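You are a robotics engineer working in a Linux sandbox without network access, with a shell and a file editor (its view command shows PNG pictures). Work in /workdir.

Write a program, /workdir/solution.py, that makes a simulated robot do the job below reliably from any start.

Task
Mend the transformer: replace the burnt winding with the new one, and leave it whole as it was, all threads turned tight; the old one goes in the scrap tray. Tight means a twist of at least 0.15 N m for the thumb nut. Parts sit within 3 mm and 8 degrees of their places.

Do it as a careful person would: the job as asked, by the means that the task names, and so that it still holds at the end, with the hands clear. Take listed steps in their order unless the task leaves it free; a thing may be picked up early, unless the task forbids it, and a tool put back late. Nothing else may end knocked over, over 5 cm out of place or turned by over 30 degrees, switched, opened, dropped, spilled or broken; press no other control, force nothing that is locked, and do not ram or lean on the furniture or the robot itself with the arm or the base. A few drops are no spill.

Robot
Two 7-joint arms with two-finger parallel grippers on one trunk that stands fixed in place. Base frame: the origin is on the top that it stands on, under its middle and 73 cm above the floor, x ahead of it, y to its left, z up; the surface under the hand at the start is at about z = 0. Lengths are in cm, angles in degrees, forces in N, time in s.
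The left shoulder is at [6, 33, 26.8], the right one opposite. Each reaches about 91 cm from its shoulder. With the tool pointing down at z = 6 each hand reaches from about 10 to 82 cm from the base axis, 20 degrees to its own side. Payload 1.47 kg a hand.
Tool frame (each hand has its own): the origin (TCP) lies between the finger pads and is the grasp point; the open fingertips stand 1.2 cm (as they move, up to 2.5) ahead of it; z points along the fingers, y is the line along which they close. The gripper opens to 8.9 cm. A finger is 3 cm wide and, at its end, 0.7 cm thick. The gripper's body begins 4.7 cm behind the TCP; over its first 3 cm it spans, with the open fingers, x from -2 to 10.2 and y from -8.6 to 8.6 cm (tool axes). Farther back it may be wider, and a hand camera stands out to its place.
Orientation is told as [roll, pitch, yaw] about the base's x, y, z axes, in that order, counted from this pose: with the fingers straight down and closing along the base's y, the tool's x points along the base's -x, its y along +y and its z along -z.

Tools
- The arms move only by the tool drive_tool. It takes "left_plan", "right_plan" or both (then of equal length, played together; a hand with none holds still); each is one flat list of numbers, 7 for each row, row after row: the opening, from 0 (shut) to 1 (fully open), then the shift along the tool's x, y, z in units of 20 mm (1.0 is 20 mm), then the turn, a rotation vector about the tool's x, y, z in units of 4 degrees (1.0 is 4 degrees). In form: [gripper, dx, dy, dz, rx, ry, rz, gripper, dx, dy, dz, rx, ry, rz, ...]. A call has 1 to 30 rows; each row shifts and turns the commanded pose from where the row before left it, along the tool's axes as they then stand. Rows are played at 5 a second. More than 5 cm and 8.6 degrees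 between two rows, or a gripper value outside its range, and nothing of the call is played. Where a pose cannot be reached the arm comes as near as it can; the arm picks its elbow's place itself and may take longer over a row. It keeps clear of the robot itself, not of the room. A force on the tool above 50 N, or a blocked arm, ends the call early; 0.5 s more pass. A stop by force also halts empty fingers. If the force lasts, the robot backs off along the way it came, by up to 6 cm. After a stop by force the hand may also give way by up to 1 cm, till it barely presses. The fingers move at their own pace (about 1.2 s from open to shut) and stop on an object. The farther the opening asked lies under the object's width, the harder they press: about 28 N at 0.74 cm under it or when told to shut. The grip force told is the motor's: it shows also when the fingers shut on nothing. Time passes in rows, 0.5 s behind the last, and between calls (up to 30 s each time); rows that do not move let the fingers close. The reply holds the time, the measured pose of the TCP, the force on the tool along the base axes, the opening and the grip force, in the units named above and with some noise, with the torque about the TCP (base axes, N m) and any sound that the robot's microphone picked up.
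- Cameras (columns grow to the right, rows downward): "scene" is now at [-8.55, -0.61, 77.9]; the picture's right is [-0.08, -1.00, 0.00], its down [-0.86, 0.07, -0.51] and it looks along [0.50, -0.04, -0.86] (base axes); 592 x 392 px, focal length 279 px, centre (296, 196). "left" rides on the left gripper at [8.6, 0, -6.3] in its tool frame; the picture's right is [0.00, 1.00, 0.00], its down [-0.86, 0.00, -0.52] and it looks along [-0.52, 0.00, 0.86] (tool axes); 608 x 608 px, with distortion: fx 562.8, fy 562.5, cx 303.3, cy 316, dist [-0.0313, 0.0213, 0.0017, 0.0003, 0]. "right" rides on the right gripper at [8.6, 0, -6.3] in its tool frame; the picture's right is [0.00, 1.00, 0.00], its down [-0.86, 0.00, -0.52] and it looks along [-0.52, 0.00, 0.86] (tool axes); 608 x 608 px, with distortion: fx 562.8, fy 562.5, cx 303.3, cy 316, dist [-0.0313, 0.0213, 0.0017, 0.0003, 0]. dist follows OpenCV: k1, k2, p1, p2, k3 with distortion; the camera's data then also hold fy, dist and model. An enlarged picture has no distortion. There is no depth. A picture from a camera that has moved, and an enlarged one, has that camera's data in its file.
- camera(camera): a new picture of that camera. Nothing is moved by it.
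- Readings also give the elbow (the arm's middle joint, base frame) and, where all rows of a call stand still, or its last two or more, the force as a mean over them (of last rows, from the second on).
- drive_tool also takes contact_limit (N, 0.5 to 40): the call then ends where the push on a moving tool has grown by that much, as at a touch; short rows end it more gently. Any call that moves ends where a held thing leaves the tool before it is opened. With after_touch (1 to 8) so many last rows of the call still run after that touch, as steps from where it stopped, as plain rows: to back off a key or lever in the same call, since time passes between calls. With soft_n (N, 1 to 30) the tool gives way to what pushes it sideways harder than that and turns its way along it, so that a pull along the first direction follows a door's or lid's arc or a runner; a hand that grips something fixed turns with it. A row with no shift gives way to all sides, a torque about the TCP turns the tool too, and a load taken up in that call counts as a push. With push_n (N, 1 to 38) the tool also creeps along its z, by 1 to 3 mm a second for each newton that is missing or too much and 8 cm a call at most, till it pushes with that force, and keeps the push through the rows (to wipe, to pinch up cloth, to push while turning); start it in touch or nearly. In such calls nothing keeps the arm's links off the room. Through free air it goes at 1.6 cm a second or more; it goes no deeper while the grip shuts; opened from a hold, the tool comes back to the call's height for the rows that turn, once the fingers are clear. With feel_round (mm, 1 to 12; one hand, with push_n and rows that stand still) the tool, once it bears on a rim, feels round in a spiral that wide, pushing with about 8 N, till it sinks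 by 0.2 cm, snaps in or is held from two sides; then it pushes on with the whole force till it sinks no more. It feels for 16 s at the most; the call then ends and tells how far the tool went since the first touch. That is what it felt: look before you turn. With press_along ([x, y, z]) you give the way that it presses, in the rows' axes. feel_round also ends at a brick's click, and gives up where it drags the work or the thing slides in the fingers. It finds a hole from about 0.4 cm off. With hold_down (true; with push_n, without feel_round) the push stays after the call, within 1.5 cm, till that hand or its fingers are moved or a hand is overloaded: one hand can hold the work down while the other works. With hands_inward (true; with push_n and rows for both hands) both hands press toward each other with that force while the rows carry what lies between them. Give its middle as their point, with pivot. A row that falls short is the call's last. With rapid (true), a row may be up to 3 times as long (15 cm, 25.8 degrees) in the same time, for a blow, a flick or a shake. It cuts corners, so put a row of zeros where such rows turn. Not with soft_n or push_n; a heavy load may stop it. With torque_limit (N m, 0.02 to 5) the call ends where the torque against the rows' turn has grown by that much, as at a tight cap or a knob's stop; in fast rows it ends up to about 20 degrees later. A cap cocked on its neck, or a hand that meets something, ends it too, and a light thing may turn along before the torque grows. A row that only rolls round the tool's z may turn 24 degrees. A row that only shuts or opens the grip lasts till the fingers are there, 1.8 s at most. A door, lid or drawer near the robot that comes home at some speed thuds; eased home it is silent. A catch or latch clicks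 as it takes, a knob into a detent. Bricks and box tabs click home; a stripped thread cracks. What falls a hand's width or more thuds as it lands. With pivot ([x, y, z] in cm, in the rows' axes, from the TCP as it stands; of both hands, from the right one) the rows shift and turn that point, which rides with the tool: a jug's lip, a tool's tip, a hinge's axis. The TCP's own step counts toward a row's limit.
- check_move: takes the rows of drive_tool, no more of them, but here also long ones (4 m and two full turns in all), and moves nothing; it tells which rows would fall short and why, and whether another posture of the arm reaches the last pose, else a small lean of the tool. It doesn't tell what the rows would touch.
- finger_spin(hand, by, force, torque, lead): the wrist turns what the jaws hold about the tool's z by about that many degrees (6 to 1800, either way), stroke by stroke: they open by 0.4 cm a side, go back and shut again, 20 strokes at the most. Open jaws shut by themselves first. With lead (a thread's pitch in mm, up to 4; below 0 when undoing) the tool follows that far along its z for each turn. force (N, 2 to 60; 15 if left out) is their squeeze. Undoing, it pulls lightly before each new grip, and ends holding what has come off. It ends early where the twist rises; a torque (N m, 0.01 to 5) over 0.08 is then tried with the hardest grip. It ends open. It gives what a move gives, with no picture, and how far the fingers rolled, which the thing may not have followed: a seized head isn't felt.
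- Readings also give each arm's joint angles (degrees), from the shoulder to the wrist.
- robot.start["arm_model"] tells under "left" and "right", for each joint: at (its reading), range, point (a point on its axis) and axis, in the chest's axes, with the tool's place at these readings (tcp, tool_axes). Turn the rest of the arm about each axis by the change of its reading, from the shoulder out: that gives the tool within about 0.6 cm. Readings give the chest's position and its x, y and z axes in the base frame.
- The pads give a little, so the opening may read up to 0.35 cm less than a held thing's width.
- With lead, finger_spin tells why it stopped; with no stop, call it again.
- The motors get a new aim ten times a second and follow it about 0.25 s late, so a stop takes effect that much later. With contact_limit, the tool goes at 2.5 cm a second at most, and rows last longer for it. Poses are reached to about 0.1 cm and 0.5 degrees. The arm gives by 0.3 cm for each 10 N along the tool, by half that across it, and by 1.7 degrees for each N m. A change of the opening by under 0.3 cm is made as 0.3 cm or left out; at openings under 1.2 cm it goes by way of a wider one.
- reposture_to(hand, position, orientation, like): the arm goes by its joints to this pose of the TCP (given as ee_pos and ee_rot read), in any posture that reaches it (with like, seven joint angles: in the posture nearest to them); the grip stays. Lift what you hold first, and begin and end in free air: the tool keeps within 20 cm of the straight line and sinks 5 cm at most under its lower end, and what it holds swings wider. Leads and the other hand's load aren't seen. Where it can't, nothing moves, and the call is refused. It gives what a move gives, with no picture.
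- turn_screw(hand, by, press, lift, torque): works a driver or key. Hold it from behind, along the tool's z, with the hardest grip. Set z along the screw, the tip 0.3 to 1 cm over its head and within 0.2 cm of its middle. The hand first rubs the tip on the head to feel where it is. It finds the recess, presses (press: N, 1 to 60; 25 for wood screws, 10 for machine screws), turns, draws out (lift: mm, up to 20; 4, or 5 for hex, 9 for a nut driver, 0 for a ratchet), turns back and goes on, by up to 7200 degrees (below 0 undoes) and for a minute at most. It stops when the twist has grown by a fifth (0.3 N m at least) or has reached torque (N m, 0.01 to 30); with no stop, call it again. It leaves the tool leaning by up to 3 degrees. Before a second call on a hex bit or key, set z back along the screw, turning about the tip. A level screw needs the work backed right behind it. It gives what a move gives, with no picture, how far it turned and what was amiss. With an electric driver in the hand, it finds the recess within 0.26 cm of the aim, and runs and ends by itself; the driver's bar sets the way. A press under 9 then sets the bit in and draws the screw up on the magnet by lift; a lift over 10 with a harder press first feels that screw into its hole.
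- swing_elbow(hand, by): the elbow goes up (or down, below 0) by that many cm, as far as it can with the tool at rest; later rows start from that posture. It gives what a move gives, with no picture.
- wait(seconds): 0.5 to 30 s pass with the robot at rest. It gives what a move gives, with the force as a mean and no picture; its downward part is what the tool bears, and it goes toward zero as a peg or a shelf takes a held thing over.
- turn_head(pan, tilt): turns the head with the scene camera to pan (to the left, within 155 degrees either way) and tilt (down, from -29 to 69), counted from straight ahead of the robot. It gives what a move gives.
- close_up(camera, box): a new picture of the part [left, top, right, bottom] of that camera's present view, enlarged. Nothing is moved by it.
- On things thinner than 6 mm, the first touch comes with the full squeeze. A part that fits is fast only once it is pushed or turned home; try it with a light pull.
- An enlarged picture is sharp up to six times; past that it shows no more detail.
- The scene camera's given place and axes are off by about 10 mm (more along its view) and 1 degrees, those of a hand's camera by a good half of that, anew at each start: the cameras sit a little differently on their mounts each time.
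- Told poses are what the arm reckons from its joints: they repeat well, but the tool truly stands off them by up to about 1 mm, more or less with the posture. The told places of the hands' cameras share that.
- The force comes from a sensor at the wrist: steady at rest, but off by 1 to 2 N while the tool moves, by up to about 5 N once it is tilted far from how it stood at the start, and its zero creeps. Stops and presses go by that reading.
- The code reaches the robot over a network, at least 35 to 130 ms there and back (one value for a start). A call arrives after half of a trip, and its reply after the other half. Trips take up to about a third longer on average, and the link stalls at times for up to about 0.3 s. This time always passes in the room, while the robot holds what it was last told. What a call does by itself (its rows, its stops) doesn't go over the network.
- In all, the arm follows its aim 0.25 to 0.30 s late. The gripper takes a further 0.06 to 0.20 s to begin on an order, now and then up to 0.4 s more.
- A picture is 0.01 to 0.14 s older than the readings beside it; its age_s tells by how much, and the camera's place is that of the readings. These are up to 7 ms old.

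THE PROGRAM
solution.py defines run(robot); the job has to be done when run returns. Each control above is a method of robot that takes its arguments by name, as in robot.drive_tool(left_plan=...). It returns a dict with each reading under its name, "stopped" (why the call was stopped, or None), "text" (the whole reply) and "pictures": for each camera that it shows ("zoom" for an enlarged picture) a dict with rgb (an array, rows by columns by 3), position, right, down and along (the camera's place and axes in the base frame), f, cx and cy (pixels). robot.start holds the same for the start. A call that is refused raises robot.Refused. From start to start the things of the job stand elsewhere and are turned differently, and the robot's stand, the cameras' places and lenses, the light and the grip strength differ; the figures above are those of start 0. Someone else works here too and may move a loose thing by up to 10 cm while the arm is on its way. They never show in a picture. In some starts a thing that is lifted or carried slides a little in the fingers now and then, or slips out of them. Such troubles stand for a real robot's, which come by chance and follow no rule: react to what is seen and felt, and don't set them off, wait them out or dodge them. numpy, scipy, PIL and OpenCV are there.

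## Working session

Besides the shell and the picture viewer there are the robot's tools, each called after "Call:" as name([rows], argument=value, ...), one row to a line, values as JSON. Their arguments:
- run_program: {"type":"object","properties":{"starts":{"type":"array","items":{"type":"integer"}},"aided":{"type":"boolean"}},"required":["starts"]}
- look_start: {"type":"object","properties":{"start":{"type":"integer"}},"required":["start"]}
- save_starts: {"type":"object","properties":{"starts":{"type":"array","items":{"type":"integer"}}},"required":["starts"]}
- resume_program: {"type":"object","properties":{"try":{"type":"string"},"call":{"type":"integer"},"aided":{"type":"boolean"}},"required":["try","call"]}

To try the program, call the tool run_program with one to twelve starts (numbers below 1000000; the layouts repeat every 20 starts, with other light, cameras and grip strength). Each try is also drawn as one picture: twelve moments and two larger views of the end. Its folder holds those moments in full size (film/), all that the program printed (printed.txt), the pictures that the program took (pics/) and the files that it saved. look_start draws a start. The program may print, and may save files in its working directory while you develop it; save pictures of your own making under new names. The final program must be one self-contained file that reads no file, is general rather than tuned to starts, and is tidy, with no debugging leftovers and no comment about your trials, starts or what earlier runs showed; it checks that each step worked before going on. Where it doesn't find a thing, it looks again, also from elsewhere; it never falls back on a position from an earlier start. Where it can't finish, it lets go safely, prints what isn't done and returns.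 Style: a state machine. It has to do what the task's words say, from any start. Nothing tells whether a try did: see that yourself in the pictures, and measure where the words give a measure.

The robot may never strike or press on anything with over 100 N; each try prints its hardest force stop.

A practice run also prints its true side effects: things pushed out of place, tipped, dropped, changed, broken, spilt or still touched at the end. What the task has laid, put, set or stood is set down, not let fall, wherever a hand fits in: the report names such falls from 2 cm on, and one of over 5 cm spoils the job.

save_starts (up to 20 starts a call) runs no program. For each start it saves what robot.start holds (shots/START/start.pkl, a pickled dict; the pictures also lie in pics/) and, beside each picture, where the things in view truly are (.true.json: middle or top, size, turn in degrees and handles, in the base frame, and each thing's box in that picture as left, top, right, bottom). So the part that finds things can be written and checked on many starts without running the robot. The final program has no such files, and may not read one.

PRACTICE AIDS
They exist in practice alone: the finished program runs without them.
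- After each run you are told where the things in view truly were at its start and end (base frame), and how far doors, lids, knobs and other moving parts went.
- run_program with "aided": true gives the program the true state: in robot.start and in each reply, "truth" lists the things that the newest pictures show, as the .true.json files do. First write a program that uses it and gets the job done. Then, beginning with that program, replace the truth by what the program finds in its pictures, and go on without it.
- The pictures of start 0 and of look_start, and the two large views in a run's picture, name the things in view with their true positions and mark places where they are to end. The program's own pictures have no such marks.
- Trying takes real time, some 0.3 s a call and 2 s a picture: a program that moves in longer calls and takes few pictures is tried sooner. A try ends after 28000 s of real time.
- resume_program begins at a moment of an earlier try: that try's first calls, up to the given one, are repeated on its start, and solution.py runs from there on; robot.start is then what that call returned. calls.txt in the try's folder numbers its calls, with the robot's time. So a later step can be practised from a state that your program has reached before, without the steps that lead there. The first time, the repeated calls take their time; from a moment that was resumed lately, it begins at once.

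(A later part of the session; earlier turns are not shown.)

```bash
cd /workdir; grep -E '^==|^!!|@@|#' runs/037_start99/log.txt | sed -n '14,75p' | cut -c1-230
```

```text
== unscrew second thumb nut call=58 real=101
   # span (-135, 135)
   # best 0.0s [20.76,8.89,12.41] [115.60,-0.00,0.00] w 2.55 play 1.3 cost 0 wrist 135 room 1.63
   # confirm True [0.82] transformer mid=[20.79,2.94,5.24] yaw=-89.9 lean=0.2 TRUE [20.8, 3.0, 5.3] yaw=-90.0 tilt=0 err=[-0.01,-0.06,-0.06]
   # seated [0.82, 0.91] second thumb nut mid=[20.77,8.96,10.25] yaw=-90.0 lean=0.1 TRUE [20.8, 9.0, 10.3] yaw=-90.0 tilt=0 err=[-0.03,-0.04,-0.05]
== set_down second thumb nut call=132 real=162
   # best 0.4s [21.00,19.00,2.79] [-104.94,-0.15,-0.01] w 2.55 play 1.3 cost 26 wrist -1 room 2.00
@@ drop ('second thumb nut', False)
!! setback the second thumb nut slipped out
== recover second thumb nut call=137 real=168
== search second thumb nut call=139 real=169
   # confirm True [0.77] transformer mid=[20.77,2.92,5.31] yaw=-89.9 lean=0.0 TRUE [20.8, 3.0, 5.3] yaw=-90.0 tilt=0 err=[-0.03,-0.08,0.01]
   # candidates second thumb nut 21.1s [0.81, 0.8, 0.8, 0.8, 0.8, 0.8] ['second thumb nut mid=[17.16,16.93,0.70] yaw=109.3 lean=180.0 TRUE [17.1, 17.0, 0.7] yaw=71.0 tilt=180 err=[0.06,-0.07,0.00]']
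== pick second thumb nut call=151 real=207
   # best 2.3s [17.16,16.93,2.64] [-55.67,-0.00,0.00] w 2.55 play 1.3 cost 26 wrist -47 room 2.00
   # confirm False [0.0] second thumb nut mid=[17.16,16.93,0.70] yaw=109.3 lean=180.0 TRUE [25.4, 19.9, 0.7] yaw=65.0 tilt=180 err=[-8.24,-2.97,0.00]
!! setback the second thumb nut is not where it was
== recover second thumb nut call=157 real=221
== search second thumb nut call=158 real=221
   # confirm True [0.78] transformer mid=[20.76,2.91,5.29] yaw=-89.9 lean=0.1 TRUE [20.8, 3.0, 5.3] yaw=-90.0 tilt=0 err=[-0.04,-0.09,-0.01]
   # candidates second thumb nut 22.4s [0.81, 0.81, 0.81, 0.81, 0.81, 0.81] ['second thumb nut mid=[25.33,19.82,0.70] yaw=-169.1 lean=180.0 TRUE [25.4, 19.9, 0.7] yaw=65.0 tilt=180 err=[-0.07,-0.08,0.00]']
   # confirm True [0.78] transformer mid=[20.77,2.92,5.28] yaw=-89.9 lean=0.1 TRUE [20.8, 3.0, 5.3] yaw=-90.0 tilt=0 err=[-0.03,-0.08,-0.02]
   # candidates second thumb nut 19.7s [0.79, 0.79, 0.78, 0.78, 0.78, 0.78] ['second thumb nut mid=[25.35,19.83,0.70] yaw=167.2 lean=180.0 TRUE [25.4, 19.9, 0.7] yaw=65.0 tilt=180 err=[-0.05,-0.07,0.00]']
== pick second thumb nut call=182 real=310
   # best 1.7s [25.35,19.83,2.64] [-102.82,-0.00,0.00] w 2.55 play 1.3 cost 26 wrist -7 room 2.00
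   # confirm True [0.7] second thumb nut mid=[25.35,19.81,0.76] yaw=168.0 lean=179.9 TRUE [25.4, 19.9, 0.7] yaw=65.0 tilt=180 err=[-0.05,-0.09,0.06]
== set_down second thumb nut call=193 real=325
   # best 1.8s [25.00,27.00,2.64] [-149.87,0.11,-0.03] w 2.55 play 1.3 cost 649 wrist 42 room 2.00
   # grip True [0.73, 0.77] in_hand [-0.10,0.05,1.32] tilt [-0.91,-0.00] second thumb nut mid=[24.90,26.96,5.24] yaw=-59.6 lean=179.4 TRUE [25.0, 27.1, 5.2] yaw=18.0 tilt=179 err=[-0.10,-0.14,0.04]
   # touch second thumb nut above 0.03
== search second thumb nut call=201 real=335
   # confirm True [0.79] transformer mid=[20.77,2.90,5.30] yaw=-89.9 lean=0.1 TRUE [20.8, 3.0, 5.3] yaw=-90.0 tilt=0 err=[-0.03,-0.10,0.00]
   # candidates second thumb nut 16.5s [0.79, 0.79, 0.78, 0.78, 0.78, 0.78] ['second thumb nut mid=[25.03,27.09,0.70] yaw=-159.8 lean=180.0 TRUE [25.1, 27.1, 0.7] yaw=18.0 tilt=180 err=[-0.07,-0.01,0.00]']
== pick second thumb nut call=213 real=379
   # best 1.6s [25.03,27.09,2.64] [-69.79,-0.00,0.00] w 2.55 play 1.3 cost 26 wrist -38 room 2.00
   # confirm True [0.72] second thumb nut mid=[25.06,27.02,0.74] yaw=-157.2 lean=179.9 TRUE [25.1, 27.1, 0.7] yaw=18.0 tilt=180 err=[-0.04,-0.08,0.04]
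== set_down second thumb nut call=224 real=392
   # best 2.3s [23.00,25.00,2.64] [-149.89,0.13,0.02] w 2.55 play 1.3 cost 659 wrist 44 room 2.00
   # grip True [0.7, 0.72] in_hand [0.03,0.06,1.25] tilt [-0.81,-0.16] second thumb nut mid=[22.99,24.95,5.29] yaw=-60.0 lean=179.2 TRUE [23.0, 25.1, 5.3] yaw=-62.0 tilt=180 err=[-0.01,-0.15,-0.01]
   # touch second thumb nut above 0.03
== search second thumb nut call=232 real=401
   # confirm True [0.78] transformer mid=[20.77,2.93,5.31] yaw=-89.9 lean=0.1
   # candidates second thumb nut 19.4s [0.79, 0.79, 0.79, 0.78, 0.78, 0.78] ['second thumb nut mid=[23.01,25.10,0.70] yaw=-157.1 lean=180.0']
== pick second thumb nut call=244 real=431
   # best 1.6s [23.01,25.10,2.64] [-67.07,-0.00,0.00] w 2.55 play 1.3 cost 26 wrist -39 room 2.00
   # confirm True [0.72] second thumb nut mid=[23.01,25.03,0.73] yaw=-154.2 lean=179.9
== set_down second thumb nut call=255 real=443
   # best 3.7s [23.00,25.00,2.64] [-149.87,0.12,0.04] w 2.55 play 1.3 cost 679 wrist 44 room 2.00
   # grip True [0.72, 0.76] in_hand [0.06,0.04,1.20] tilt [-0.93,0.05] second thumb nut mid=[23.09,24.96,5.26] yaw=-60.1 lean=179.1 TRUE [23.1, 25.0, 5.2] yaw=-145.0 tilt=180 err=[-0.01,-0.04,0.06]
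   # touch second thumb nut above 0.05
== search second thumb nut call=265 real=456
   # confirm True [0.78] transformer mid=[20.76,2.89,5.30] yaw=-89.9 lean=0.1
   # candidates second thumb nut 23.1s [0.8, 0.8, 0.8, 0.8, 0.8, 0.79] ['second thumb nut mid=[22.97,25.03,0.70] yaw=-154.9 lean=180.0']
== pick second thumb nut call=277 real=506
   # best 2.0s [22.97,25.03,2.64] [-64.87,-0.00,0.00] w 2.55 play 1.3 cost 26 wrist -41 room 2.00
   # confirm True [0.73] second thumb nut mid=[23.00,24.98,0.75] yaw=-152.3 lean=179.9
== set_down second thumb nut call=288 real=525
   # best 7.0s [23.00,27.00,2.64] [-149.86,0.09,0.04] w 2.55 play 1.3 cost 707 wrist 44 room 2.00
   # grip True [0.71, 0.73] in_hand [0.00,0.05,1.26] tilt [-0.76,-0.08] second thumb nut mid=[23.06,26.95,5.21] yaw=-59.7 lean=179.3 TRUE [23.1, 27.0, 5.2] yaw=131.0 tilt=180 err=[-0.04,-0.05,0.01]
   # touch second thumb nut above 0.03
== search second thumb nut call=301 real=544
   # confirm True [0.77] transformer mid=[20.76,2.88,5.29] yaw=-89.9 lean=0.0
```

```bash
cd /workdir; ls; ls dev dev/src; wc -l dev/src/*.py; cat dev/build.sh
```

```text
dev
log.txt
pics
runs
shots
solution.py
start0
dev:
base.py
build.sh
dropper.py
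dump.py
e1.py
e10.py
e11.py
e2.py
e3.py
e4.py
e5.py
e6.py
e7.py
e8.py
e9.py
ev.sh
h6.py
hooks.py
mont.py
mounts.pkl
pl.py
resume.py
shapefit.py
spy.py
src
src_v1
t10.py
t11.py
t12.py
t13.py
t4.py
t5.py
t6.py
t7.py
t8.py
t9.py
vt.py
x_collect.py

dev/src:
a_head.py
b_shapes.py
c_sight.py
d_hand.py
e_scene.py
f_moves.py
g_job.py
  139 dev/src/a_head.py
  251 dev/src/b_shapes.py
  314 dev/src/c_sight.py
  144 dev/src/d_hand.py
  281 dev/src/e_scene.py
  344 dev/src/f_moves.py
  549 dev/src/g_job.py
 2022 total
#!/bin/bash
cd /workdir
cat dev/src/*.py > solution.py
if [ "$1" = dev ]; then (echo; cat dev/spy.py dev/hooks.py $2) >> solution.py; fi
python3 -c "import ast;ast.parse(open('solution.py').read())" && python3 -c "import solution" && wc -l solution.py; rm -rf __pycache__
```

```bash
cd /workdir; cat dev/src/a_head.py dev/src/d_hand.py
```

```text
"""Mend the line output transformer: swap its burnt winding for the new one.

Lengths are in cm and angles in degrees; poses are 4 x 4 matrices in the base frame.
"""
import heapq
import math
from collections import Counter
from contextlib import suppress
from dataclasses import dataclass, field, replace
from enum import Enum, auto
from functools import cached_property, lru_cache
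from itertools import islice, product

import cv2
import numpy as np
from scipy import ndimage
from scipy.optimize import least_squares
from scipy.spatial import cKDTree
from scipy.spatial.transform import Rotation


class Setback(Exception):
    """A step did not work; the state machine looks again and retries."""


class NoWay(Setback):
    """The hand has no room or no reach for a step, as far as is known."""


# ---------------------------------------------------------------- geometry

def wrap(angle, period=360.0):
    return (angle + period / 2) % period - period / 2


def shift(x=0.0, y=0.0, z=0.0):
    pose = np.eye(4)
    pose[:3, 3] = x, y, z
    return pose


def turn(x=0.0, y=0.0, z=0.0):
    """Roll, pitch and yaw about fixed axes, in that order."""
    (cx, sx), (cy, sy), (cz, sz) = ((math.cos(angle), math.sin(angle)) for angle in map(math.radians, (x, y, z)))
    return np.array([[cz * cy, cz * sy * sx - sz * cx, cz * sy * cx + sz * sx, 0.0],
                     [sz * cy, sz * sy * sx + cz * cx, sz * sy * cx - cz * sx, 0.0],
                     [-sy, cy * sx, cy * cx, 0.0], [0.0, 0.0, 0.0, 1.0]])


def angles_of(pose):
    """The inverse of turn."""
    return [math.degrees(math.atan2(pose[2, 1], pose[2, 2])), -math.degrees(math.asin(np.clip(pose[2, 0], -1, 1))),
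            heading(pose)]


def motion(step):
    """The pose for a shift and a rotation vector."""
    pose = shift(*step[:3])
    pose[:3, :3] = Rotation.from_rotvec(step[3:], degrees=True).as_matrix()
    return pose


def step_of(pose):
    return np.r_[pose[:3, 3], Rotation.from_matrix(pose[:3, :3]).as_rotvec(degrees=True)]


def inv(pose):
    return np.linalg.inv(pose)


def carry(pose, points):
    return np.asarray(points, float) @ pose[:3, :3].T + pose[:3, 3]


def heading(pose):
    return math.degrees(math.atan2(pose[1, 0], pose[0, 0]))


def lean(pose):
    return math.degrees(math.acos(np.clip(pose[2, 2], -1, 1)))


def gap(a, b):
    return float(np.linalg.norm(a[:3, 3] - b[:3, 3]))


def alike(a, b, distance, angle):
    return gap(a, b) < distance and np.sum(a[:3, :3] * b[:3, :3]) > 1 + 2 * math.cos(math.radians(angle))


def level(pose):
    return shift(*pose[:2, 3]) @ turn(z=heading(pose))


def raised(pose, height):
    return shift(z=height) @ pose


def backed(pose, distance):
    """The tool drawn back along its fingers."""
    return pose @ shift(z=-distance)


def turned(pose, angle, point):
    """The pose turned about the upright through the point."""
    return shift(*point) @ turn(z=angle) @ shift(*-point) @ pose


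def squared(pose, direction):
    """The pose turned about its own z until its x points most nearly along direction."""
    local = direction @ pose[:3, :3]
    return pose @ turn(z=math.degrees(math.atan2(local[1], local[0])))


def tool_pose(position, yaw, tilt=0.0, cant=0.0):
    """Fingers down and turned by yaw; cant slopes the line along which they close, tilt lifts the camera."""
    return shift(*position) @ turn(z=yaw) @ turn(x=cant) @ turn(y=180 + tilt)


def yaw_and_cant(across):
    """The angles at which the fingers close along that direction."""
    return math.degrees(math.atan2(-across[0], across[1])), math.degrees(math.asin(np.clip(across[2], -1, 1)))


def tool_angles(pose):
    yaw, cant = yaw_and_cant(pose[:3, 1])
    return yaw, math.degrees(math.atan2(pose[2, 0], -pose[2, 2])), cant


def slant(pose):
    """How far the fingers are from pointing straight down."""
    return 180 - lean(pose)


def fingertip(opening):
    """How far the fingertips stand ahead of the TCP; they swing on 5.5 cm links."""
    return math.sqrt(5.5 ** 2 - (opening / 2 - 0.9) ** 2) - 3.0


# ---------------------------------------------------------------- the arm

FULL_OPENING = 8.9
WRIST_RANGE = 140.0
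NEAREST_REACH, FARTHEST_REACH = 20.0, 58.0
HAND_LENGTH = 22.0
HIGH = 36.0


class Hand:
    """One arm. It keeps track of the commanded pose, which the rows build on."""

    def __init__(self, robot, side, reading):
        self.robot, self.side, self.reading = robot, side, reading
        self.mirror = 1 if side == "right" else -1
        self.shoulder = np.array([6.0, -33.0 * self.mirror, 26.8])
        self.aim, self.opening = self.pose, self.width

    def read(self, name):
        return self.reading[f"{self.side}_{name}"]

    @property
    def pose(self):
        return shift(*self.read("ee_pos")) @ turn(*self.read("ee_rot")) @ turn(y=180)

    @property
    def width(self):
        return self.read("grip_width")

    @property
    def flipped(self):
        """Whether the wrist has gone over to its other side, from where the arm reaches less."""
        return abs(self.read("joint angles")[4]) > 100

    def azimuth(self, point):
        return math.degrees(math.atan2(point[1] - self.shoulder[1], point[0] - self.shoulder[0]))

    def wrist(self, point, yaw):
        """The wrist angle that this yaw takes at this place; also the yaw for a wrist angle."""
        return wrap(self.azimuth(point) - yaw + 180)

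    def wrist_at(self, pose):
        return self.wrist(pose[:3, 3], tool_angles(pose)[0])

    def radius(self, point):
        return float(np.linalg.norm(point[:2] - self.shoulder[:2]))

    def within_radii(self, point, least, most):
        """The nearest point at the same height that lies between these distances from the shoulder."""
        radius = self.radius(point)
        return point + (point - self.shoulder) * (1, 1, 0) * (np.clip(radius, least, most) / radius - 1)

    def rows(self, poses):
        plan, last = [], self.aim
        for pose in poses:
            step = step_of(inv(last) @ pose)
            plan += [min(1.0, self.opening / FULL_OPENING), *(step[:3] / 2), *(step[3:] / 4)]
            last = pose
        return {f"{self.side}_plan": [float(number) for number in plan]}

    def straight(self, start, goal, stride=4.0):
        step = step_of(inv(start) @ goal)
        count = max(1, math.ceil(np.linalg.norm(step[:3]) / stride),
                    math.ceil(np.linalg.norm(step[3:]) / 8))
        return [start @ motion(step * (k + 1) / count) for k in range(count)]

    def route(self, start, goal):
        """Poses on the way to goal that keep off the shoulder and the wrist within its range."""
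        ends = [np.r_[pose[:3, 3], self.wrist_at(pose), tool_angles(pose)[1:]] for pose in (start, goal)]
        nearest = min(NEAREST_REACH, *map(self.radius, ends))
        poses, last = [], start
        for share in np.linspace(0, 1, 121)[1:]:
            *point, wrist, tilt, cant = ends[0] + share * (ends[1] - ends[0])
            point = self.within_radii(np.array(point), nearest, math.inf)
            pose = tool_pose(point, self.wrist(point, wrist), tilt, cant)
            step = step_of(inv(last) @ pose)
            if np.linalg.norm(step[:3]) > 3.4 or np.linalg.norm(step[3:]) > 5.8:
                poses.append(last := pose)
        return poses + self.straight(last, goal)

    def reaches(self, poses):
        if len(poses) > 30:
            poses = [poses[round(k)] for k in np.linspace(0, len(poses) - 1, 30)]
        return "every row is in reach" in self.robot.check_move(**self.rows(poses))["text"]

    def play(self, poses, free=True, **limits):
        """Follow the poses; tells whether the move ran to its end."""
        for first in range(0, len(poses), 30):
            part = poses[first:first + 30]
            path = [self.aim] + part
            self.reading = self.robot.drive_tool(**self.rows(part), **limits)
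            self.aim = part[-1]
            if "the measured one" in self.reading["text"]:
                self.aim = self.pose
                return False
            if self.reading["stopped"]:
                along = [p for a, b in zip(path, path[1:]) for p in [a] + self.straight(a, b, 0.04)]
                self.aim = min(along, key=lambda pose: np.linalg.norm(
                    step_of(inv(pose) @ self.pose) * [1, 1, 1, 0.1, 0.1, 0.1]))
                return False
            if "out of reach" in self.reading["text"]:
                self.aim = self.pose
                raise NoWay("the arm fell short")
            if "push_n" in limits:
                self.aim = shift(*(self.pose - self.aim)[:3, 3]) @ self.aim
            elif free:
                self.aim = self.aim @ motion(0.5 * step_of(inv(self.aim) @ self.pose))
        return True

    def line(self, goal, stride=4.0, rest=0, **limits):
        return self.play(self.straight(self.aim, goal, stride) + [goal] * rest, **limits)

    def rise(self, height, **limits):
        return self.line(raised(self.aim, height), **limits)

    def roll(self, angle, stride=24.0, **limits):
        count = math.ceil(abs(angle) / stride)
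        return self.play([self.aim @ turn(z=angle * (k + 1) / count) for k in range(count)], **limits)

    def grip(self, opening):
        self.opening = opening
        self.play([self.aim], free=False)

    def pause(self, seconds):
        self.reading = self.robot.wait(seconds=seconds)

    def draw_in(self):
        """Up and in as far as it goes, so that the arm has room to change its posture."""
        for radius in (math.inf, 30):
            point = self.within_radii(np.maximum(self.aim[:3, 3], (-math.inf, -math.inf, HIGH + 1)), 0, radius)
            with suppress(NoWay):
                self.line(shift(*point - self.aim[:3, 3]) @ self.aim)

    def reposture(self, goal, swivel=0.0):
        """Go to goal with the elbow up and the wrist unwound; swivel turns the shoulder under it."""
        like = [self.mirror * self.azimuth(goal[:3, 3]) - swivel, 0.0, swivel, 95.0, 0.0, 90.0,
                self.mirror * self.wrist_at(goal)]
        self.reading = self.robot.reposture_to(hand=self.side, position=goal[:3, 3].tolist(),
                                               orientation=angles_of(goal @ turn(y=180)), like=like)
        self.aim = self.pose
        if gap(self.aim, goal) > 2:
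            raise Setback(f"the {self.side} arm was held up")
```

```bash
cd /workdir; cat dev/src/f_moves.py
```

```text
# ---------------------------------------------------------------- ways to take and to put down

FINGER_PLAY, NARROW_PLAY = 1.3, 0.7
TILTS = (0, -10, -20, -29, 15, 30, 45, 60)
STEEPEST_CANT = 42.0
QUARTER_TURN = 300      # the cost of a part that is put down a quarter turn off upright


@dataclass
class Option:
    """A pose for the tool, what speaks against it, and the width of the part between the fingers."""
    cost: float
    pose: np.ndarray
    width: float
    play: float = FINGER_PLAY
    then: "Option" = None       # a grasp that has to follow

    @property
    def steps(self):
        return [self.then, self] if self.then else [self]

    @property
    def opening(self):
        return self.width + self.play


def strain(tilt, cant):
    return 9 * math.sqrt(abs(tilt) + 1) + 1.5 * abs(cant)


def upright_grasp(part, yaw):
    pinch = part.kind.pinches[0]
    return tool_pose(carry(part.pose, pinch.middle), yaw) @ shift(z=pinch.depth - fingertip(pinch.width))


def plain_grasps(part):
    return [Option(0.0, upright_grasp(part, heading(part.pose) + spin), part.kind.width)
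            for spin in range(0, 360, part.kind.period or 15)]


def all_grasps(part):
    """The ways to pinch a part, however it lies."""
    for pinch, sign in product(part.kind.pinches, (1, -1)):
        yaw, cant = yaw_and_cant(sign * part.pose[:3, :3] @ pinch.across)
        depths = [pinch.depth, *(depth for depth in (0.35, 0.22, 0.1) if depth < pinch.depth)]
        for tilt in TILTS if abs(cant) < STEEPEST_CANT else ():
            centred = tool_pose(carry(part.pose, pinch.middle), yaw, tilt, cant)
            for aside, depth in product((0, -0.7, 0.7, -1.25, 1.25), depths):
                pose = centred @ shift(aside, 0, depth - fingertip(pinch.width))
                cost = strain(tilt, cant) + 8 * abs(pinch.middle[0]) + 20 * abs(aside) + 10 * (pinch.depth / depth)
                if min(headroom(pose, pinch.width), headroom(pose, pinch.width + FINGER_PLAY)) > 0:
                    yield from (Option(cost, pose, pinch.width), Option(cost + 15, pose, pinch.width, NARROW_PLAY))


def placements(kind, in_hand, width, urge):
    """(cost, the tool's pose, the part's roll) for putting it on the origin; a quarter turn off upright costs urge."""
    back = inv(in_hand)
    hanging = tool_pose((0, 0, 0), 0)
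    yield 10 * urge + 500, raised(hanging, -Body(kind.shape, hanging @ in_hand).lowest()), 0
    for roll, unsettled, pose in kind.landings:
        tool = pose @ back
        _, tilt, cant = tool_angles(tool)
        if min(TILTS) - 3 < tilt < max(TILTS) + 3 and abs(cant) < STEEPEST_CANT:
            fall = max(0.0, -headroom(tool, width))
            if fall < 0.3:
                yield urge * kind.off_upright(roll) / 90 + strain(tilt, cant) + 3 * unsettled + 200 * fall, tool, roll


def held_pose(part, tool):
    """The part's pose in the tool's frame; a round one has its x square to the fingers."""
    in_hand = inv(tool) @ part.pose
    return in_hand if part.kind.period else squared(in_hand, ACROSS if abs(in_hand[1, 2]) < 0.7 else ALONG)


def sits_squarely(kind, in_hand, width):
    """Whether a part that is held so can go onto the frame."""
    return (abs(width - kind.width) < 0.1 and abs(carry(in_hand, kind.middle)[0]) < 1.2
            and slant(in_hand) < (8 if kind is NUT else 22))


def work_left(part, grasp, urge):
    """The cost of putting the part down from that grasp, and of having to take it anew."""
    in_hand = held_pose(part, grasp.pose)
    cost = min(cost for cost, _, _ in placements(part.kind, in_hand, grasp.width, urge))
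    return cost if sits_squarely(part.kind, in_hand, grasp.width) else cost + urge / 3


@lru_cache(None)
def righting_grasps(kind, roll):
    """The few best ways to take up a part that lies on the origin, turned over by roll."""
    part, best = Thing("part", kind, "loose", pose=kind.resting(roll)), {}
    grasps = [replace(grasp, cost=grasp.cost + work_left(part, grasp, QUARTER_TURN))
              for grasp in all_grasps(part) if grasp.play == FINGER_PLAY]
    least = min(grasp.cost for grasp in grasps)
    for grasp in sorted(grasps, key=lambda grasp: grasp.cost):
        if grasp.cost < least + QUARTER_TURN / 3:
            best.setdefault(tuple(np.round(tool_angles(grasp.pose)[1:])), replace(grasp, cost=grasp.cost - least))
    return list(best.values())[:4]


# ---------------------------------------------------------------- moving among the things

AMPLE_ROOM = 2.0
LEAST_ROOM = 0.2
LOOSE_TOP = 3.6
OVERRUN = 0.6
IN_FINGERS = (0.5, 0.03, 0.2, 0.5, 5.0, 0.5)


def clearance(shape, pose, obstacles):
    body = Body(shape, pose)
    corners = body.corners()
    near = obstacles[((obstacles > corners.min(0) - AMPLE_ROOM) & (obstacles < corners.max(0) + AMPLE_ROOM)).all(1)]
    return float(body.distance(near).min(initial=AMPLE_ROOM))


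def room_at(option, obstacles):
    """The room beside the gripper; what lies under the fingertips is no hindrance."""
    floor = Body(finger_shape(option.width), option.pose).lowest() - 0.05
    return clearance(gripper_shape(option.opening), option.pose, obstacles[obstacles[:, 2] > floor])


class Worker:
    """The working hand with its camera: it looks, finds its way and knows what it holds."""

    def __init__(self, robot, scene):
        self.robot, self.scene, self.hand = robot, scene, Hand(robot, "right", robot.start)
        self.held = self.in_hand = self.grasp = None
        self.trusts_grip = True
        self.tare = 0.0         # the upward force as last read in free air
        self.failed_grasps = []

    # finding a way

    def outline(self):
        """The gripper, with a box round what it holds."""
        if not self.held:
            return gripper_shape(self.hand.opening)
        corners = Body(self.held.shape, self.in_hand).corners()
        low, high = corners.min(0), corners.max(0)
        box = Prism(oblong(*(high - low)[:2], *(high + low)[:2] / 2), low[2] - 5, high[2])
        return [*gripper_shape(self.grasp.width), box]

    def path(self, goal):
        """Up, across and down to goal, no higher than need be."""
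        hand, shape, obstacles = self.hand, self.outline(), self.scene.obstacles(self.held)
        height = min(hand.aim[2, 3], goal[2, 3])
        while True:
            start, end = (raised(pose, max(0.0, height - pose[2, 3])) for pose in (hand.aim, goal))
            across = hand.route(start, end)
            if height >= HIGH or all(min(Body(shape, pose).lowest(), clearance(shape, pose, obstacles)) > 1.2
                                     for pose in across):
                return [*hand.straight(hand.aim, start), start, *across, end, *hand.straight(end, goal), goal]
            height = min(HIGH, height + 2)

    def can_go(self, above, pose, obstacles):
        """Whether the arm gets to the pose by way of the one above it."""
        shape = self.outline() if self.held else gripper_shape(self.hand.opening)
        heights = range(0, 24, 3) if slant(pose) > 8 else ()
        return (all(clearance(shape, raised(above, height), obstacles) > 0.3 for height in heights)
                and self.hand.reaches([*self.path(above), pose, raised(pose, -OVERRUN)]))

    def hardship(self, option, obstacles):
        """The cost of a pose that is cramped, awkward for the arm or like one that has failed."""
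        hand, pose = self.hand, option.pose
        wrist = hand.wrist_at(pose)
        if abs(wrist) > WRIST_RANGE or (room := room_at(option, obstacles)) < LEAST_ROOM:
            return math.inf
        radius = hand.radius(backed(pose, HAND_LENGTH)[:3, 3])
        cramped = max(0.0, NEAREST_REACH - radius, (radius - FARTHEST_REACH) / 2)
        swing = abs(wrist - hand.wrist_at(hand.aim)) + abs(wrist) * (1 + slant(pose) / 3)
        failures = sum(alike(pose, failed, 2.0, 20) for failed in self.failed_grasps)
        return 15 * (AMPLE_ROOM - room) + 60 * max(0.0, 0.6 - room) + 20 * cramped + swing / 60 + 80 * failures

    def best_of(self, options, part, above, sequel=lambda option: 0.0):
        """The cheapest option that has room and that the arm reaches; sequel gives the cost of what follows it."""
        obstacles, unreached = self.scene.obstacles(part), []

        def in_reach(pose):
            if any(alike(pose, other, 3 + len(unreached) / 6, 9 + len(unreached) / 3) for other in unreached):
                return False
            if not (reached := self.can_go(above(pose), pose, obstacles)):
                unreached.append(pose)
            return reached

        queue = sorted((option.cost, number, False, option) for number, option in enumerate(options))
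        while queue and queue[0][0] < math.inf and len(unreached) < 50:
            cost, number, judged, option = heapq.heappop(queue)
            if not judged:
                cost += sum(self.hardship(step, obstacles) for step in option.steps)
                heapq.heappush(queue, (cost + sequel(option) if cost < math.inf else cost, number, True, option))
            elif all(in_reach(step.pose) for step in option.steps):
                return option
        raise NoWay(f"no way to the place for the {part.name}")

    def safe_height(self, points):
        """The height at which fingers or a part are clear of all that is under these points."""
        scene = self.scene
        over_frame = scene.frame.pose is not None and scene.over_frame(points, -0.5).any()
        return 1.0 + (STUD_TOP + 0.4 if over_frame else LOOSE_TOP)

    # moving

    def move(self, poses, **limits):
        arrived = self.hand.play(poses, **limits)
        self.check_hold()
        if not arrived:
            raise Setback("the hand met something")

    def travel(self, goal):
        self.move(self.path(goal))

    def nudge(self, goal):
        self.move([*self.hand.straight(self.hand.aim, goal), goal])
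        self.tare = self.hand.read("wrist_force")[2]

    def creep(self, goal, limit=6):
        self.move(self.hand.straight(self.hand.aim, goal, 0.5), contact_limit=limit)

    def touch_down(self, goal, limit):
        """Lower the held part to goal, and on until it bears; tells how high above goal that was."""
        hand = self.hand
        poses = hand.straight(hand.aim, raised(goal, 0.8), 0.5) if hand.aim[2, 3] > goal[2, 3] + 1.3 else [hand.aim]
        hand.play(poses + hand.straight(poses[-1], raised(goal, -OVERRUN), 0.25), contact_limit=limit, free=False)
        self.check_hold()
        return hand.pose[2, 3] - goal[2, 3]

    def withdraw(self):
        """Away until the fingers and their load are clear of what is under them."""
        hand = self.hand
        if not self.held and slant(hand.aim) > 8 and hand.aim[2, 3] < 15:
            hand.line(backed(hand.aim, 6.0), stride=1.5)
        corners = Body(self.outline(), hand.aim).corners()
        lowest = corners[:, 2].min()
        height = self.safe_height(np.vstack([corners[corners[:, 2] < lowest + 3], hand.aim[:3, 3]]))
        hand.rise(max(0.5, height - lowest), stride=1.5, rest=1)
        self.check_hold()

    # looking

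    def look(self):
        picture = self.robot.camera(camera="right")["pictures"]["right"]
        view = View(picture, self.hand.pose, self.hand.width, self.scene.mount)
        if self.scene.calibrated:
            self.scene.carve(view)
        if self.held:
            self.held.pose = view.tool @ self.in_hand
        return view

    def look_round(self, point):
        """Views of the point from high up on all sides, the side that takes the least turning first."""
        hand = self.hand
        point = hand.within_radii(self.scene.off_the_walls(point) + (HIGH - 2) * UP, 24, 62)
        if not self.held:
            hand.opening = FULL_OPENING
        for wrist in (-125, -45, 45, 125)[::1 if hand.wrist_at(hand.aim) < 0 else -1]:
            pose = tool_pose(point, hand.wrist(point, wrist), 8) @ shift(x=3.0)
            if abs(hand.wrist_at(pose)) <= WRIST_RANGE and hand.reaches(self.path(pose)):
                self.travel(pose)
                yield self.look()

    def sight(self, thing, view):
        """Put the thing's pose right from the view; one that is not where it was is lost."""
        scene = self.scene
        carrier = scene.frame if thing.place == "frame" else thing
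        if not scene.confirm(carrier, [view]):
            scene.lose(carrier)
            raise Setback(f"the {carrier.name} is not where it was")
        if thing is carrier:
            return True
        pose, merit = fit(thing.shape, scene.seat(thing), [view], scene.bodies(thing), ON_SEAT)
        thing.pose = pose if merit > SEEN else scene.seat(thing)
        return merit > SEEN

    # holding

    def approach(self, part, options, sequel=lambda option: 0.0):
        """Bring the open fingers round the part by the best of the options."""
        height = self.safe_height(part.body.corners()) - part.body.lowest()

        def above(pose):
            return backed(pose, min(12.0, max(2.0, height) / -pose[2, 2]))

        self.grasp = grasp = self.best_of(options, part, above, sequel)
        self.hand.opening = grasp.opening
        self.travel(above(grasp.pose))
        for _ in range(3):
            before = part.pose
            self.sight(part, self.look())
            swing = heading(part.pose @ inv(before)) if part.kind.period or lean(before) % 180 > 30 else 0.0
            middle = carry(before, part.kind.middle)
            grasp.pose = shift(*part.middle - middle) @ turned(grasp.pose, swing, middle)
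            self.nudge(above(grasp.pose))
            if gap(part.pose, before) < 0.5:
                break
        self.failed_grasps.append(grasp.pose)
        self.creep(grasp.pose)

    def shut_on(self, part):
        self.hand.grip(0.0)
        if abs(self.hand.width - self.grasp.width) > 0.45:
            raise Setback(f"the fingers did not get the {part.name}")

    def take(self, part, in_hand):
        self.held, self.in_hand, part.place = part, in_hand, "hand"
        self.trusts_grip, self.failed_grasps = True, []

    def check_hold(self):
        """Feel whether the part is still between the fingers."""
        hand, part = self.hand, self.held
        if not part or (abs(hand.width - self.grasp.width) < 0.5 and hand.read("grip_force") > 8):
            return
        hand.pause(1.5)
        if hand.width < 0.5:
            self.held, part.place, part.pose = None, "lost", hand.pose
            raise Setback(f"the {part.name} slipped out")
        if abs(hand.width - self.grasp.width) > 0.5:
            self.grasp.width, self.trusts_grip = hand.width, False
            raise Setback(f"the {part.name} has turned in the fingers")

    def check_grip(self, view):
        """See how the held part sits in the fingers; tells whether it was seen there."""
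        part, others = self.held, self.scene.bodies(self.held)
        starts = [part.pose, NUT.flipped(part.pose)] if part.kind is NUT else [part.pose]
        fits = [find_near(part.shape, [start], 0.5, [view], others, IN_FINGERS, view.tool) for start in starts]
        if max(merit for _, merit in fits) < 0.7:
            slid = [view.tool @ shift(z=depth + 2) @ turn(y=pitch) @ shift(z=-2) @ self.in_hand
                    for depth in (0, -0.6, 0.6, 1.2) for pitch in range(-40, 41, 8)]
            fits.append(find_near(part.shape, slid, 2.0, [view], others, IN_FINGERS, view.tool))
        pose, merit = max(fits, key=lambda pair: evidence(Body(part.shape, pair[0]), [view], others))
        if merit > SEEN:
            part.pose = pose
            self.in_hand = held_pose(part, view.tool)
        return merit > SEEN

    def holds_squarely(self):
        return self.trusts_grip and sits_squarely(self.held.kind, self.in_hand, self.grasp.width)

    def release(self, place):
        part, self.held = self.held, None
        part.place, part.pose = place, self.hand.pose @ self.in_hand
        self.hand.grip(self.grasp.opening)
```

```bash
cd /workdir; sed -n 1,290p dev/src/g_job.py
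```

```text
# ---------------------------------------------------------------- the job

TIGHT = 0.3
SURVEY = [((26, -16, HIGH), -90, 12), ((24, 14, HIGH), -90, 12), ((32, 12, HIGH), 180, 8),
          ((34, -16, HIGH), 180, 8), ((22, -3, HIGH), -10, 5)]
PARKING = [(15, 62, HIGH + 2), (20, 78, HIGH + 2)]
PATIENCE = 24


class State(Enum):
    STOW = auto()
    SURVEY = auto()
    CALIBRATE = auto()
    CHOOSE = auto()
    SEARCH = auto()
    UNSCREW = auto()
    PICK = auto()
    SET_DOWN = auto()
    INSERT = auto()
    SCREW_DOWN = auto()
    INSPECT = auto()
    RECOVER = auto()
    GIVE_UP = auto()
    FINISH = auto()
    DONE = auto()


class Job:
    """The state machine. Each state is the method of its name, which returns the next state."""

    def __init__(self, robot):
        self.robot, self.scene = robot, Scene()
        self.worker = Worker(robot, self.scene)
        self.hand = self.worker.hand
        self.step = self.thing = self.trouble = None
        self.views = []
        self.stowed = self.scrapped = self.inspected = False
        self.effort, self.setbacks = Counter(), Counter()

    def run(self):
        state = State.STOW
        while state is not State.DONE:
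            self.step = step = state, self.thing, self.scrapped
            self.effort[step] += state not in (State.CHOOSE, State.RECOVER)
            if self.effort[step] + 2 * self.setbacks[step] > PATIENCE:
                state = State.GIVE_UP
            try:
                state = getattr(self, state.name.lower())()
            except (Setback, self.robot.Refused) as trouble:
                print(f"{state.name.lower()}: {trouble}")
                self.trouble = trouble
                self.setbacks[step] += 1
                state = {State.GIVE_UP: State.FINISH, State.FINISH: State.DONE}.get(state, State.RECOVER)

    @property
    def retries(self):
        """How often the present step has gone wrong."""
        return self.setbacks[self.step]

    # getting ready

    def stow(self):
        """Put the left arm out of the way and give the right one a posture to work from."""
        idle = Hand(self.robot, "left", self.hand.reading)
        idle.draw_in()
        self.hand.draw_in()
        for point in PARKING:
            idle.reposture(tool_pose(point, -110), swivel=75)
        self.hand.reposture(tool_pose(*SURVEY[0]))
        self.stowed = True
        return State.CHOOSE

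    def go_home(self):
        """Back to the posture from which the arm reaches the most."""
        hand, home = self.hand, tool_pose(*SURVEY[0])
        hand.draw_in()
        try:
            hand.reposture(home)
        except self.robot.Refused:
            with suppress(NoWay):
                self.worker.travel(home)
            hand.reposture(hand.aim)

    def survey_views(self, attempt):
        """Views of the whole bench, from other places with each attempt."""
        aside = turn(z=140 * attempt)[:3, 0] * min(attempt, 1) * 7
        for point, yaw, tilt in SURVEY:
            pose = tool_pose(point + aside, yaw, tilt)
            if self.hand.reaches(self.worker.path(pose)):
                self.worker.travel(pose)
                yield self.worker.look()

    def survey(self):
        scene = self.scene
        self.views = list(self.survey_views(self.setbacks.total()))
        scene.mount.bench = commonest_tint(self.views)
        found = scene.candidates(scene.frame, self.views)
        if not found or found[0][1] < SEEN:
            raise Setback("the transformer is not to be seen")
        scene.frame.pose = found[0][0]
        return State.CALIBRATE

    def calibrate(self):
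        scene, worker, hand = self.scene, self.worker, self.hand
        middle = (*scene.frame.pose[:2, 3], TALLEST - 4)
        for wrist in (-130, -45, 45, 130)[::1 if hand.wrist_at(hand.aim) < 0 else -1]:
            pose = tool_pose(middle, hand.wrist(middle, wrist)) @ shift(x=-1)
            poses = [*hand.route(hand.aim, pose), pose]
            if hand.reaches(poses):
                worker.move(poses)
                self.views.append(worker.look())
        scene.calibrate(self.views)
        for view in self.views:
            scene.carve(view)
        scene.explain(scene.frame)
        return State.CHOOSE

    # deciding

    def next_part(self):
        """The part whose turn it is: off from the top down to the burnt winding, then on again."""
        scene = self.scene
        if scene.burnt.place == "frame":
            return [part for part in scene.parts if part.place == "frame"][-1]
        if scene.burnt.place != "tray":
            return scene.burnt
        return next((part for part in scene.parts[1:]
                     if part.place != "frame" or (part.kind is NUT and not part.tight)), None)

    def choose(self):
        scene, worker = self.scene, self.worker
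        if not scene.calibrated:
            return State.SURVEY if self.stowed else State.STOW
        lost = [thing for thing in (scene.frame, scene.tray, *scene.parts) if thing.place == "lost"]
        if lost:
            self.thing = lost[0]
            return State.SEARCH
        self.views, due = [], self.next_part()
        if worker.held:
            self.thing = worker.held
            ready = worker.held is due and due is not scene.burnt and worker.holds_squarely()
            return State.INSERT if ready else State.SET_DOWN
        fallen = [part for part in scene.parts if part.place == "loose" and not part.stands]
        self.thing = part = fallen[0] if fallen else due
        if not part:
            return State.INSPECT
        if part.kind is NUT and part.place == "frame":
            return State.UNSCREW if scene.burnt.place == "frame" else State.SCREW_DOWN
        return State.PICK

    # finding

    def wide_views(self, thing):
        """Batches of views that cover ever more of the bench."""
        yield self.views
        yield list(self.survey_views(self.retries))
        centre = (self.scene.frame if thing.pose is None else thing).pose[:3, 3]
        for bearing in (-90, 90, 0, 180):
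            point = centre + 24 * turn(z=bearing + 45 * self.retries)[:3, 0]
            yield list(islice(self.worker.look_round(point), 3))

    def look_over(self, point):
        """Views of the point from all round, which also tell whether the frame was nudged."""
        scene, views = self.scene, list(self.worker.look_round(point))
        showing = [view for view in views if view.shows(scene.frame.middle[None], [])[0]]
        if scene.frame.place == "loose" and len(showing) > 1:
            scene.confirm(scene.frame, showing, 2.0)
        return views

    def sightings(self, thing):
        """(pose, rating) for each place at which a look from all round shows the thing."""
        scene, visited = self.scene, []
        leads = [] if thing.pose is None else [thing.pose]
        for views in self.wide_views(thing):
            leads += [pose for pose, _ in scene.candidates(thing, views)] if views else []
            for _ in range(3):
                leads = [lead for lead in leads if all(gap(level(lead), there) > 5 for there in visited)]
                if not leads:
                    break
                visited.append(level(leads[0]))
                found = scene.candidates(thing, self.look_over(leads[0][:3, 3]))
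                if found and gap(level(found[0][0]), visited[-1]) <= 8:
                    yield found[0]
                leads = [pose for pose, merit in found if merit > SEEN] + leads
            leads = []

    def search(self):
        scene, thing = self.scene, self.thing
        found = []
        for pose, merit in self.sightings(thing):
            if merit > SEEN:
                found.append((merit - 0.07 * sum(gap(pose, mirage) < 2 for mirage in scene.mirages), pose))
            if found and found[-1][0] > FOUND:
                break
        if not found:
            raise NoWay(f"the {thing.name} is not to be seen")
        known = thing.pose is not None
        (merit, thing.pose), thing.place = max(found, key=lambda pair: pair[0]), "loose"
        if merit > WELL_SEEN or not known:
            scene.explain(thing)
        if thing.seat and thing.kind is not NUT and scene.on_seat(thing):
            thing.place = "frame"
        elif thing is scene.burnt and self.scrapped and scene.in_tray(thing):
            thing.place = "tray"
        return State.CHOOSE

    # the nuts

    def onto_nut(self, nut, wrist):
        """The option for the fingers round a nut on its stud, at that wrist angle."""
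        nut.pose[2, 3] = self.scene.seat(nut)[2, 3]
        return Option(0.0, upright_grasp(nut, self.hand.wrist(nut.pose[:3, 3], wrist)), NUT.width)

    def wrist_span(self, nut):
        """The widest range of the wrist over which the hand can turn on the nut; less after setbacks."""
        obstacles, spans = self.scene.obstacles(nut), [[]]
        leeway = shift(x=0.7 * (1 + self.retries % 2))
        nut.pose = self.scene.seat(nut)
        for wrist in range(-135, 136, 15):
            option = self.onto_nut(nut, wrist)
            if room_at(option, obstacles) > 1.0 and self.hand.reaches(self.worker.path(option.pose @ leeway)):
                spans[-1].append(wrist)
            else:
                spans.append([])
        widest = max(spans, key=len)
        if len(widest) < 5:
            raise NoWay(f"no room to turn the {nut.name}")
        margin = min(self.retries, (len(widest) - 5) // 2, 2)
        return widest[margin], widest[-1 - margin]

    def stroke(self, nut, angle, **limits):
        """Turn the gripped nut, downward by positive angles; tells whether it went the whole way.

        The hand gives a little and so circles round the nut's true axis, which is noted for the next hold.
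        """
        hand, start = self.hand, self.hand.pose
        whole = hand.roll(angle, free=False, **limits)
        rolled = hand.wrist_at(hand.pose) - hand.wrist_at(start)
        nut.thread -= PITCH * rolled / 360
        if abs(rolled) > 50:
            swing = turn(z=-rolled)[:2, :2]
            axis = np.linalg.solve(np.eye(2) - swing, hand.pose[:2, 3] - swing @ start[:2, 3])
            nut.pose[:2, 3] += 0.7 * (axis - nut.pose[:2, 3])
        return whole

    def take_new_hold(self, nut, wrist):
        hand = self.hand
        hand.grip(NUT.width + FINGER_PLAY)
        hand.roll(wrist - hand.wrist_at(hand.aim))
        self.worker.nudge(self.onto_nut(nut, wrist).pose)

    def comes_off(self):
        """Pull lightly on the gripped nut, a little higher each time."""
        for _ in range(4):
            self.hand.rise(0.2, rest=2, free=False)
            if self.hand.read("wrist_force")[2] < self.worker.tare - 3.0:
                return False
        return True

    def spin(self, by, torque):
        hand = self.hand
        hand.reading = self.robot.finger_spin(hand=hand.side, by=by, force=45, torque=torque,
                                              lead=math.copysign(10 * PITCH, by))
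        hand.aim, hand.opening = hand.pose, hand.width
        return hand.reading["stopped"] or ""

    def unscrew(self):
        worker, nut = self.worker, self.thing
        low, high = self.wrist_span(nut)
        worker.approach(nut, [self.onto_nut(nut, high)])
        if nut.thread < PITCH:
            self.spin(-45, 0.8)
            nut.thread += PITCH * 45 / 360
        while nut.thread < 2 * THREAD:
            self.take_new_hold(nut, high)
            worker.shut_on(nut)
            in_hand = held_pose(nut, self.onto_nut(nut, high).pose)
            self.stroke(nut, low - high)
            if nut.thread > THREAD - 1.5 * PITCH and self.comes_off():
                worker.take(nut, in_hand)
                nut.thread = THREAD
                worker.withdraw()
                return State.CHOOSE
        nut.thread = 0.0
        raise Setback(f"the {nut.name} does not come off")

    def start_thread(self, nut, last_wrist):
        """Turn the held nut onto its stud, pressing lightly, and try it with a pull."""
        hand, axis = self.hand, (self.hand.aim @ self.worker.in_hand)[:3, 3]
        start = raised(hand.pose, -0.12)
```

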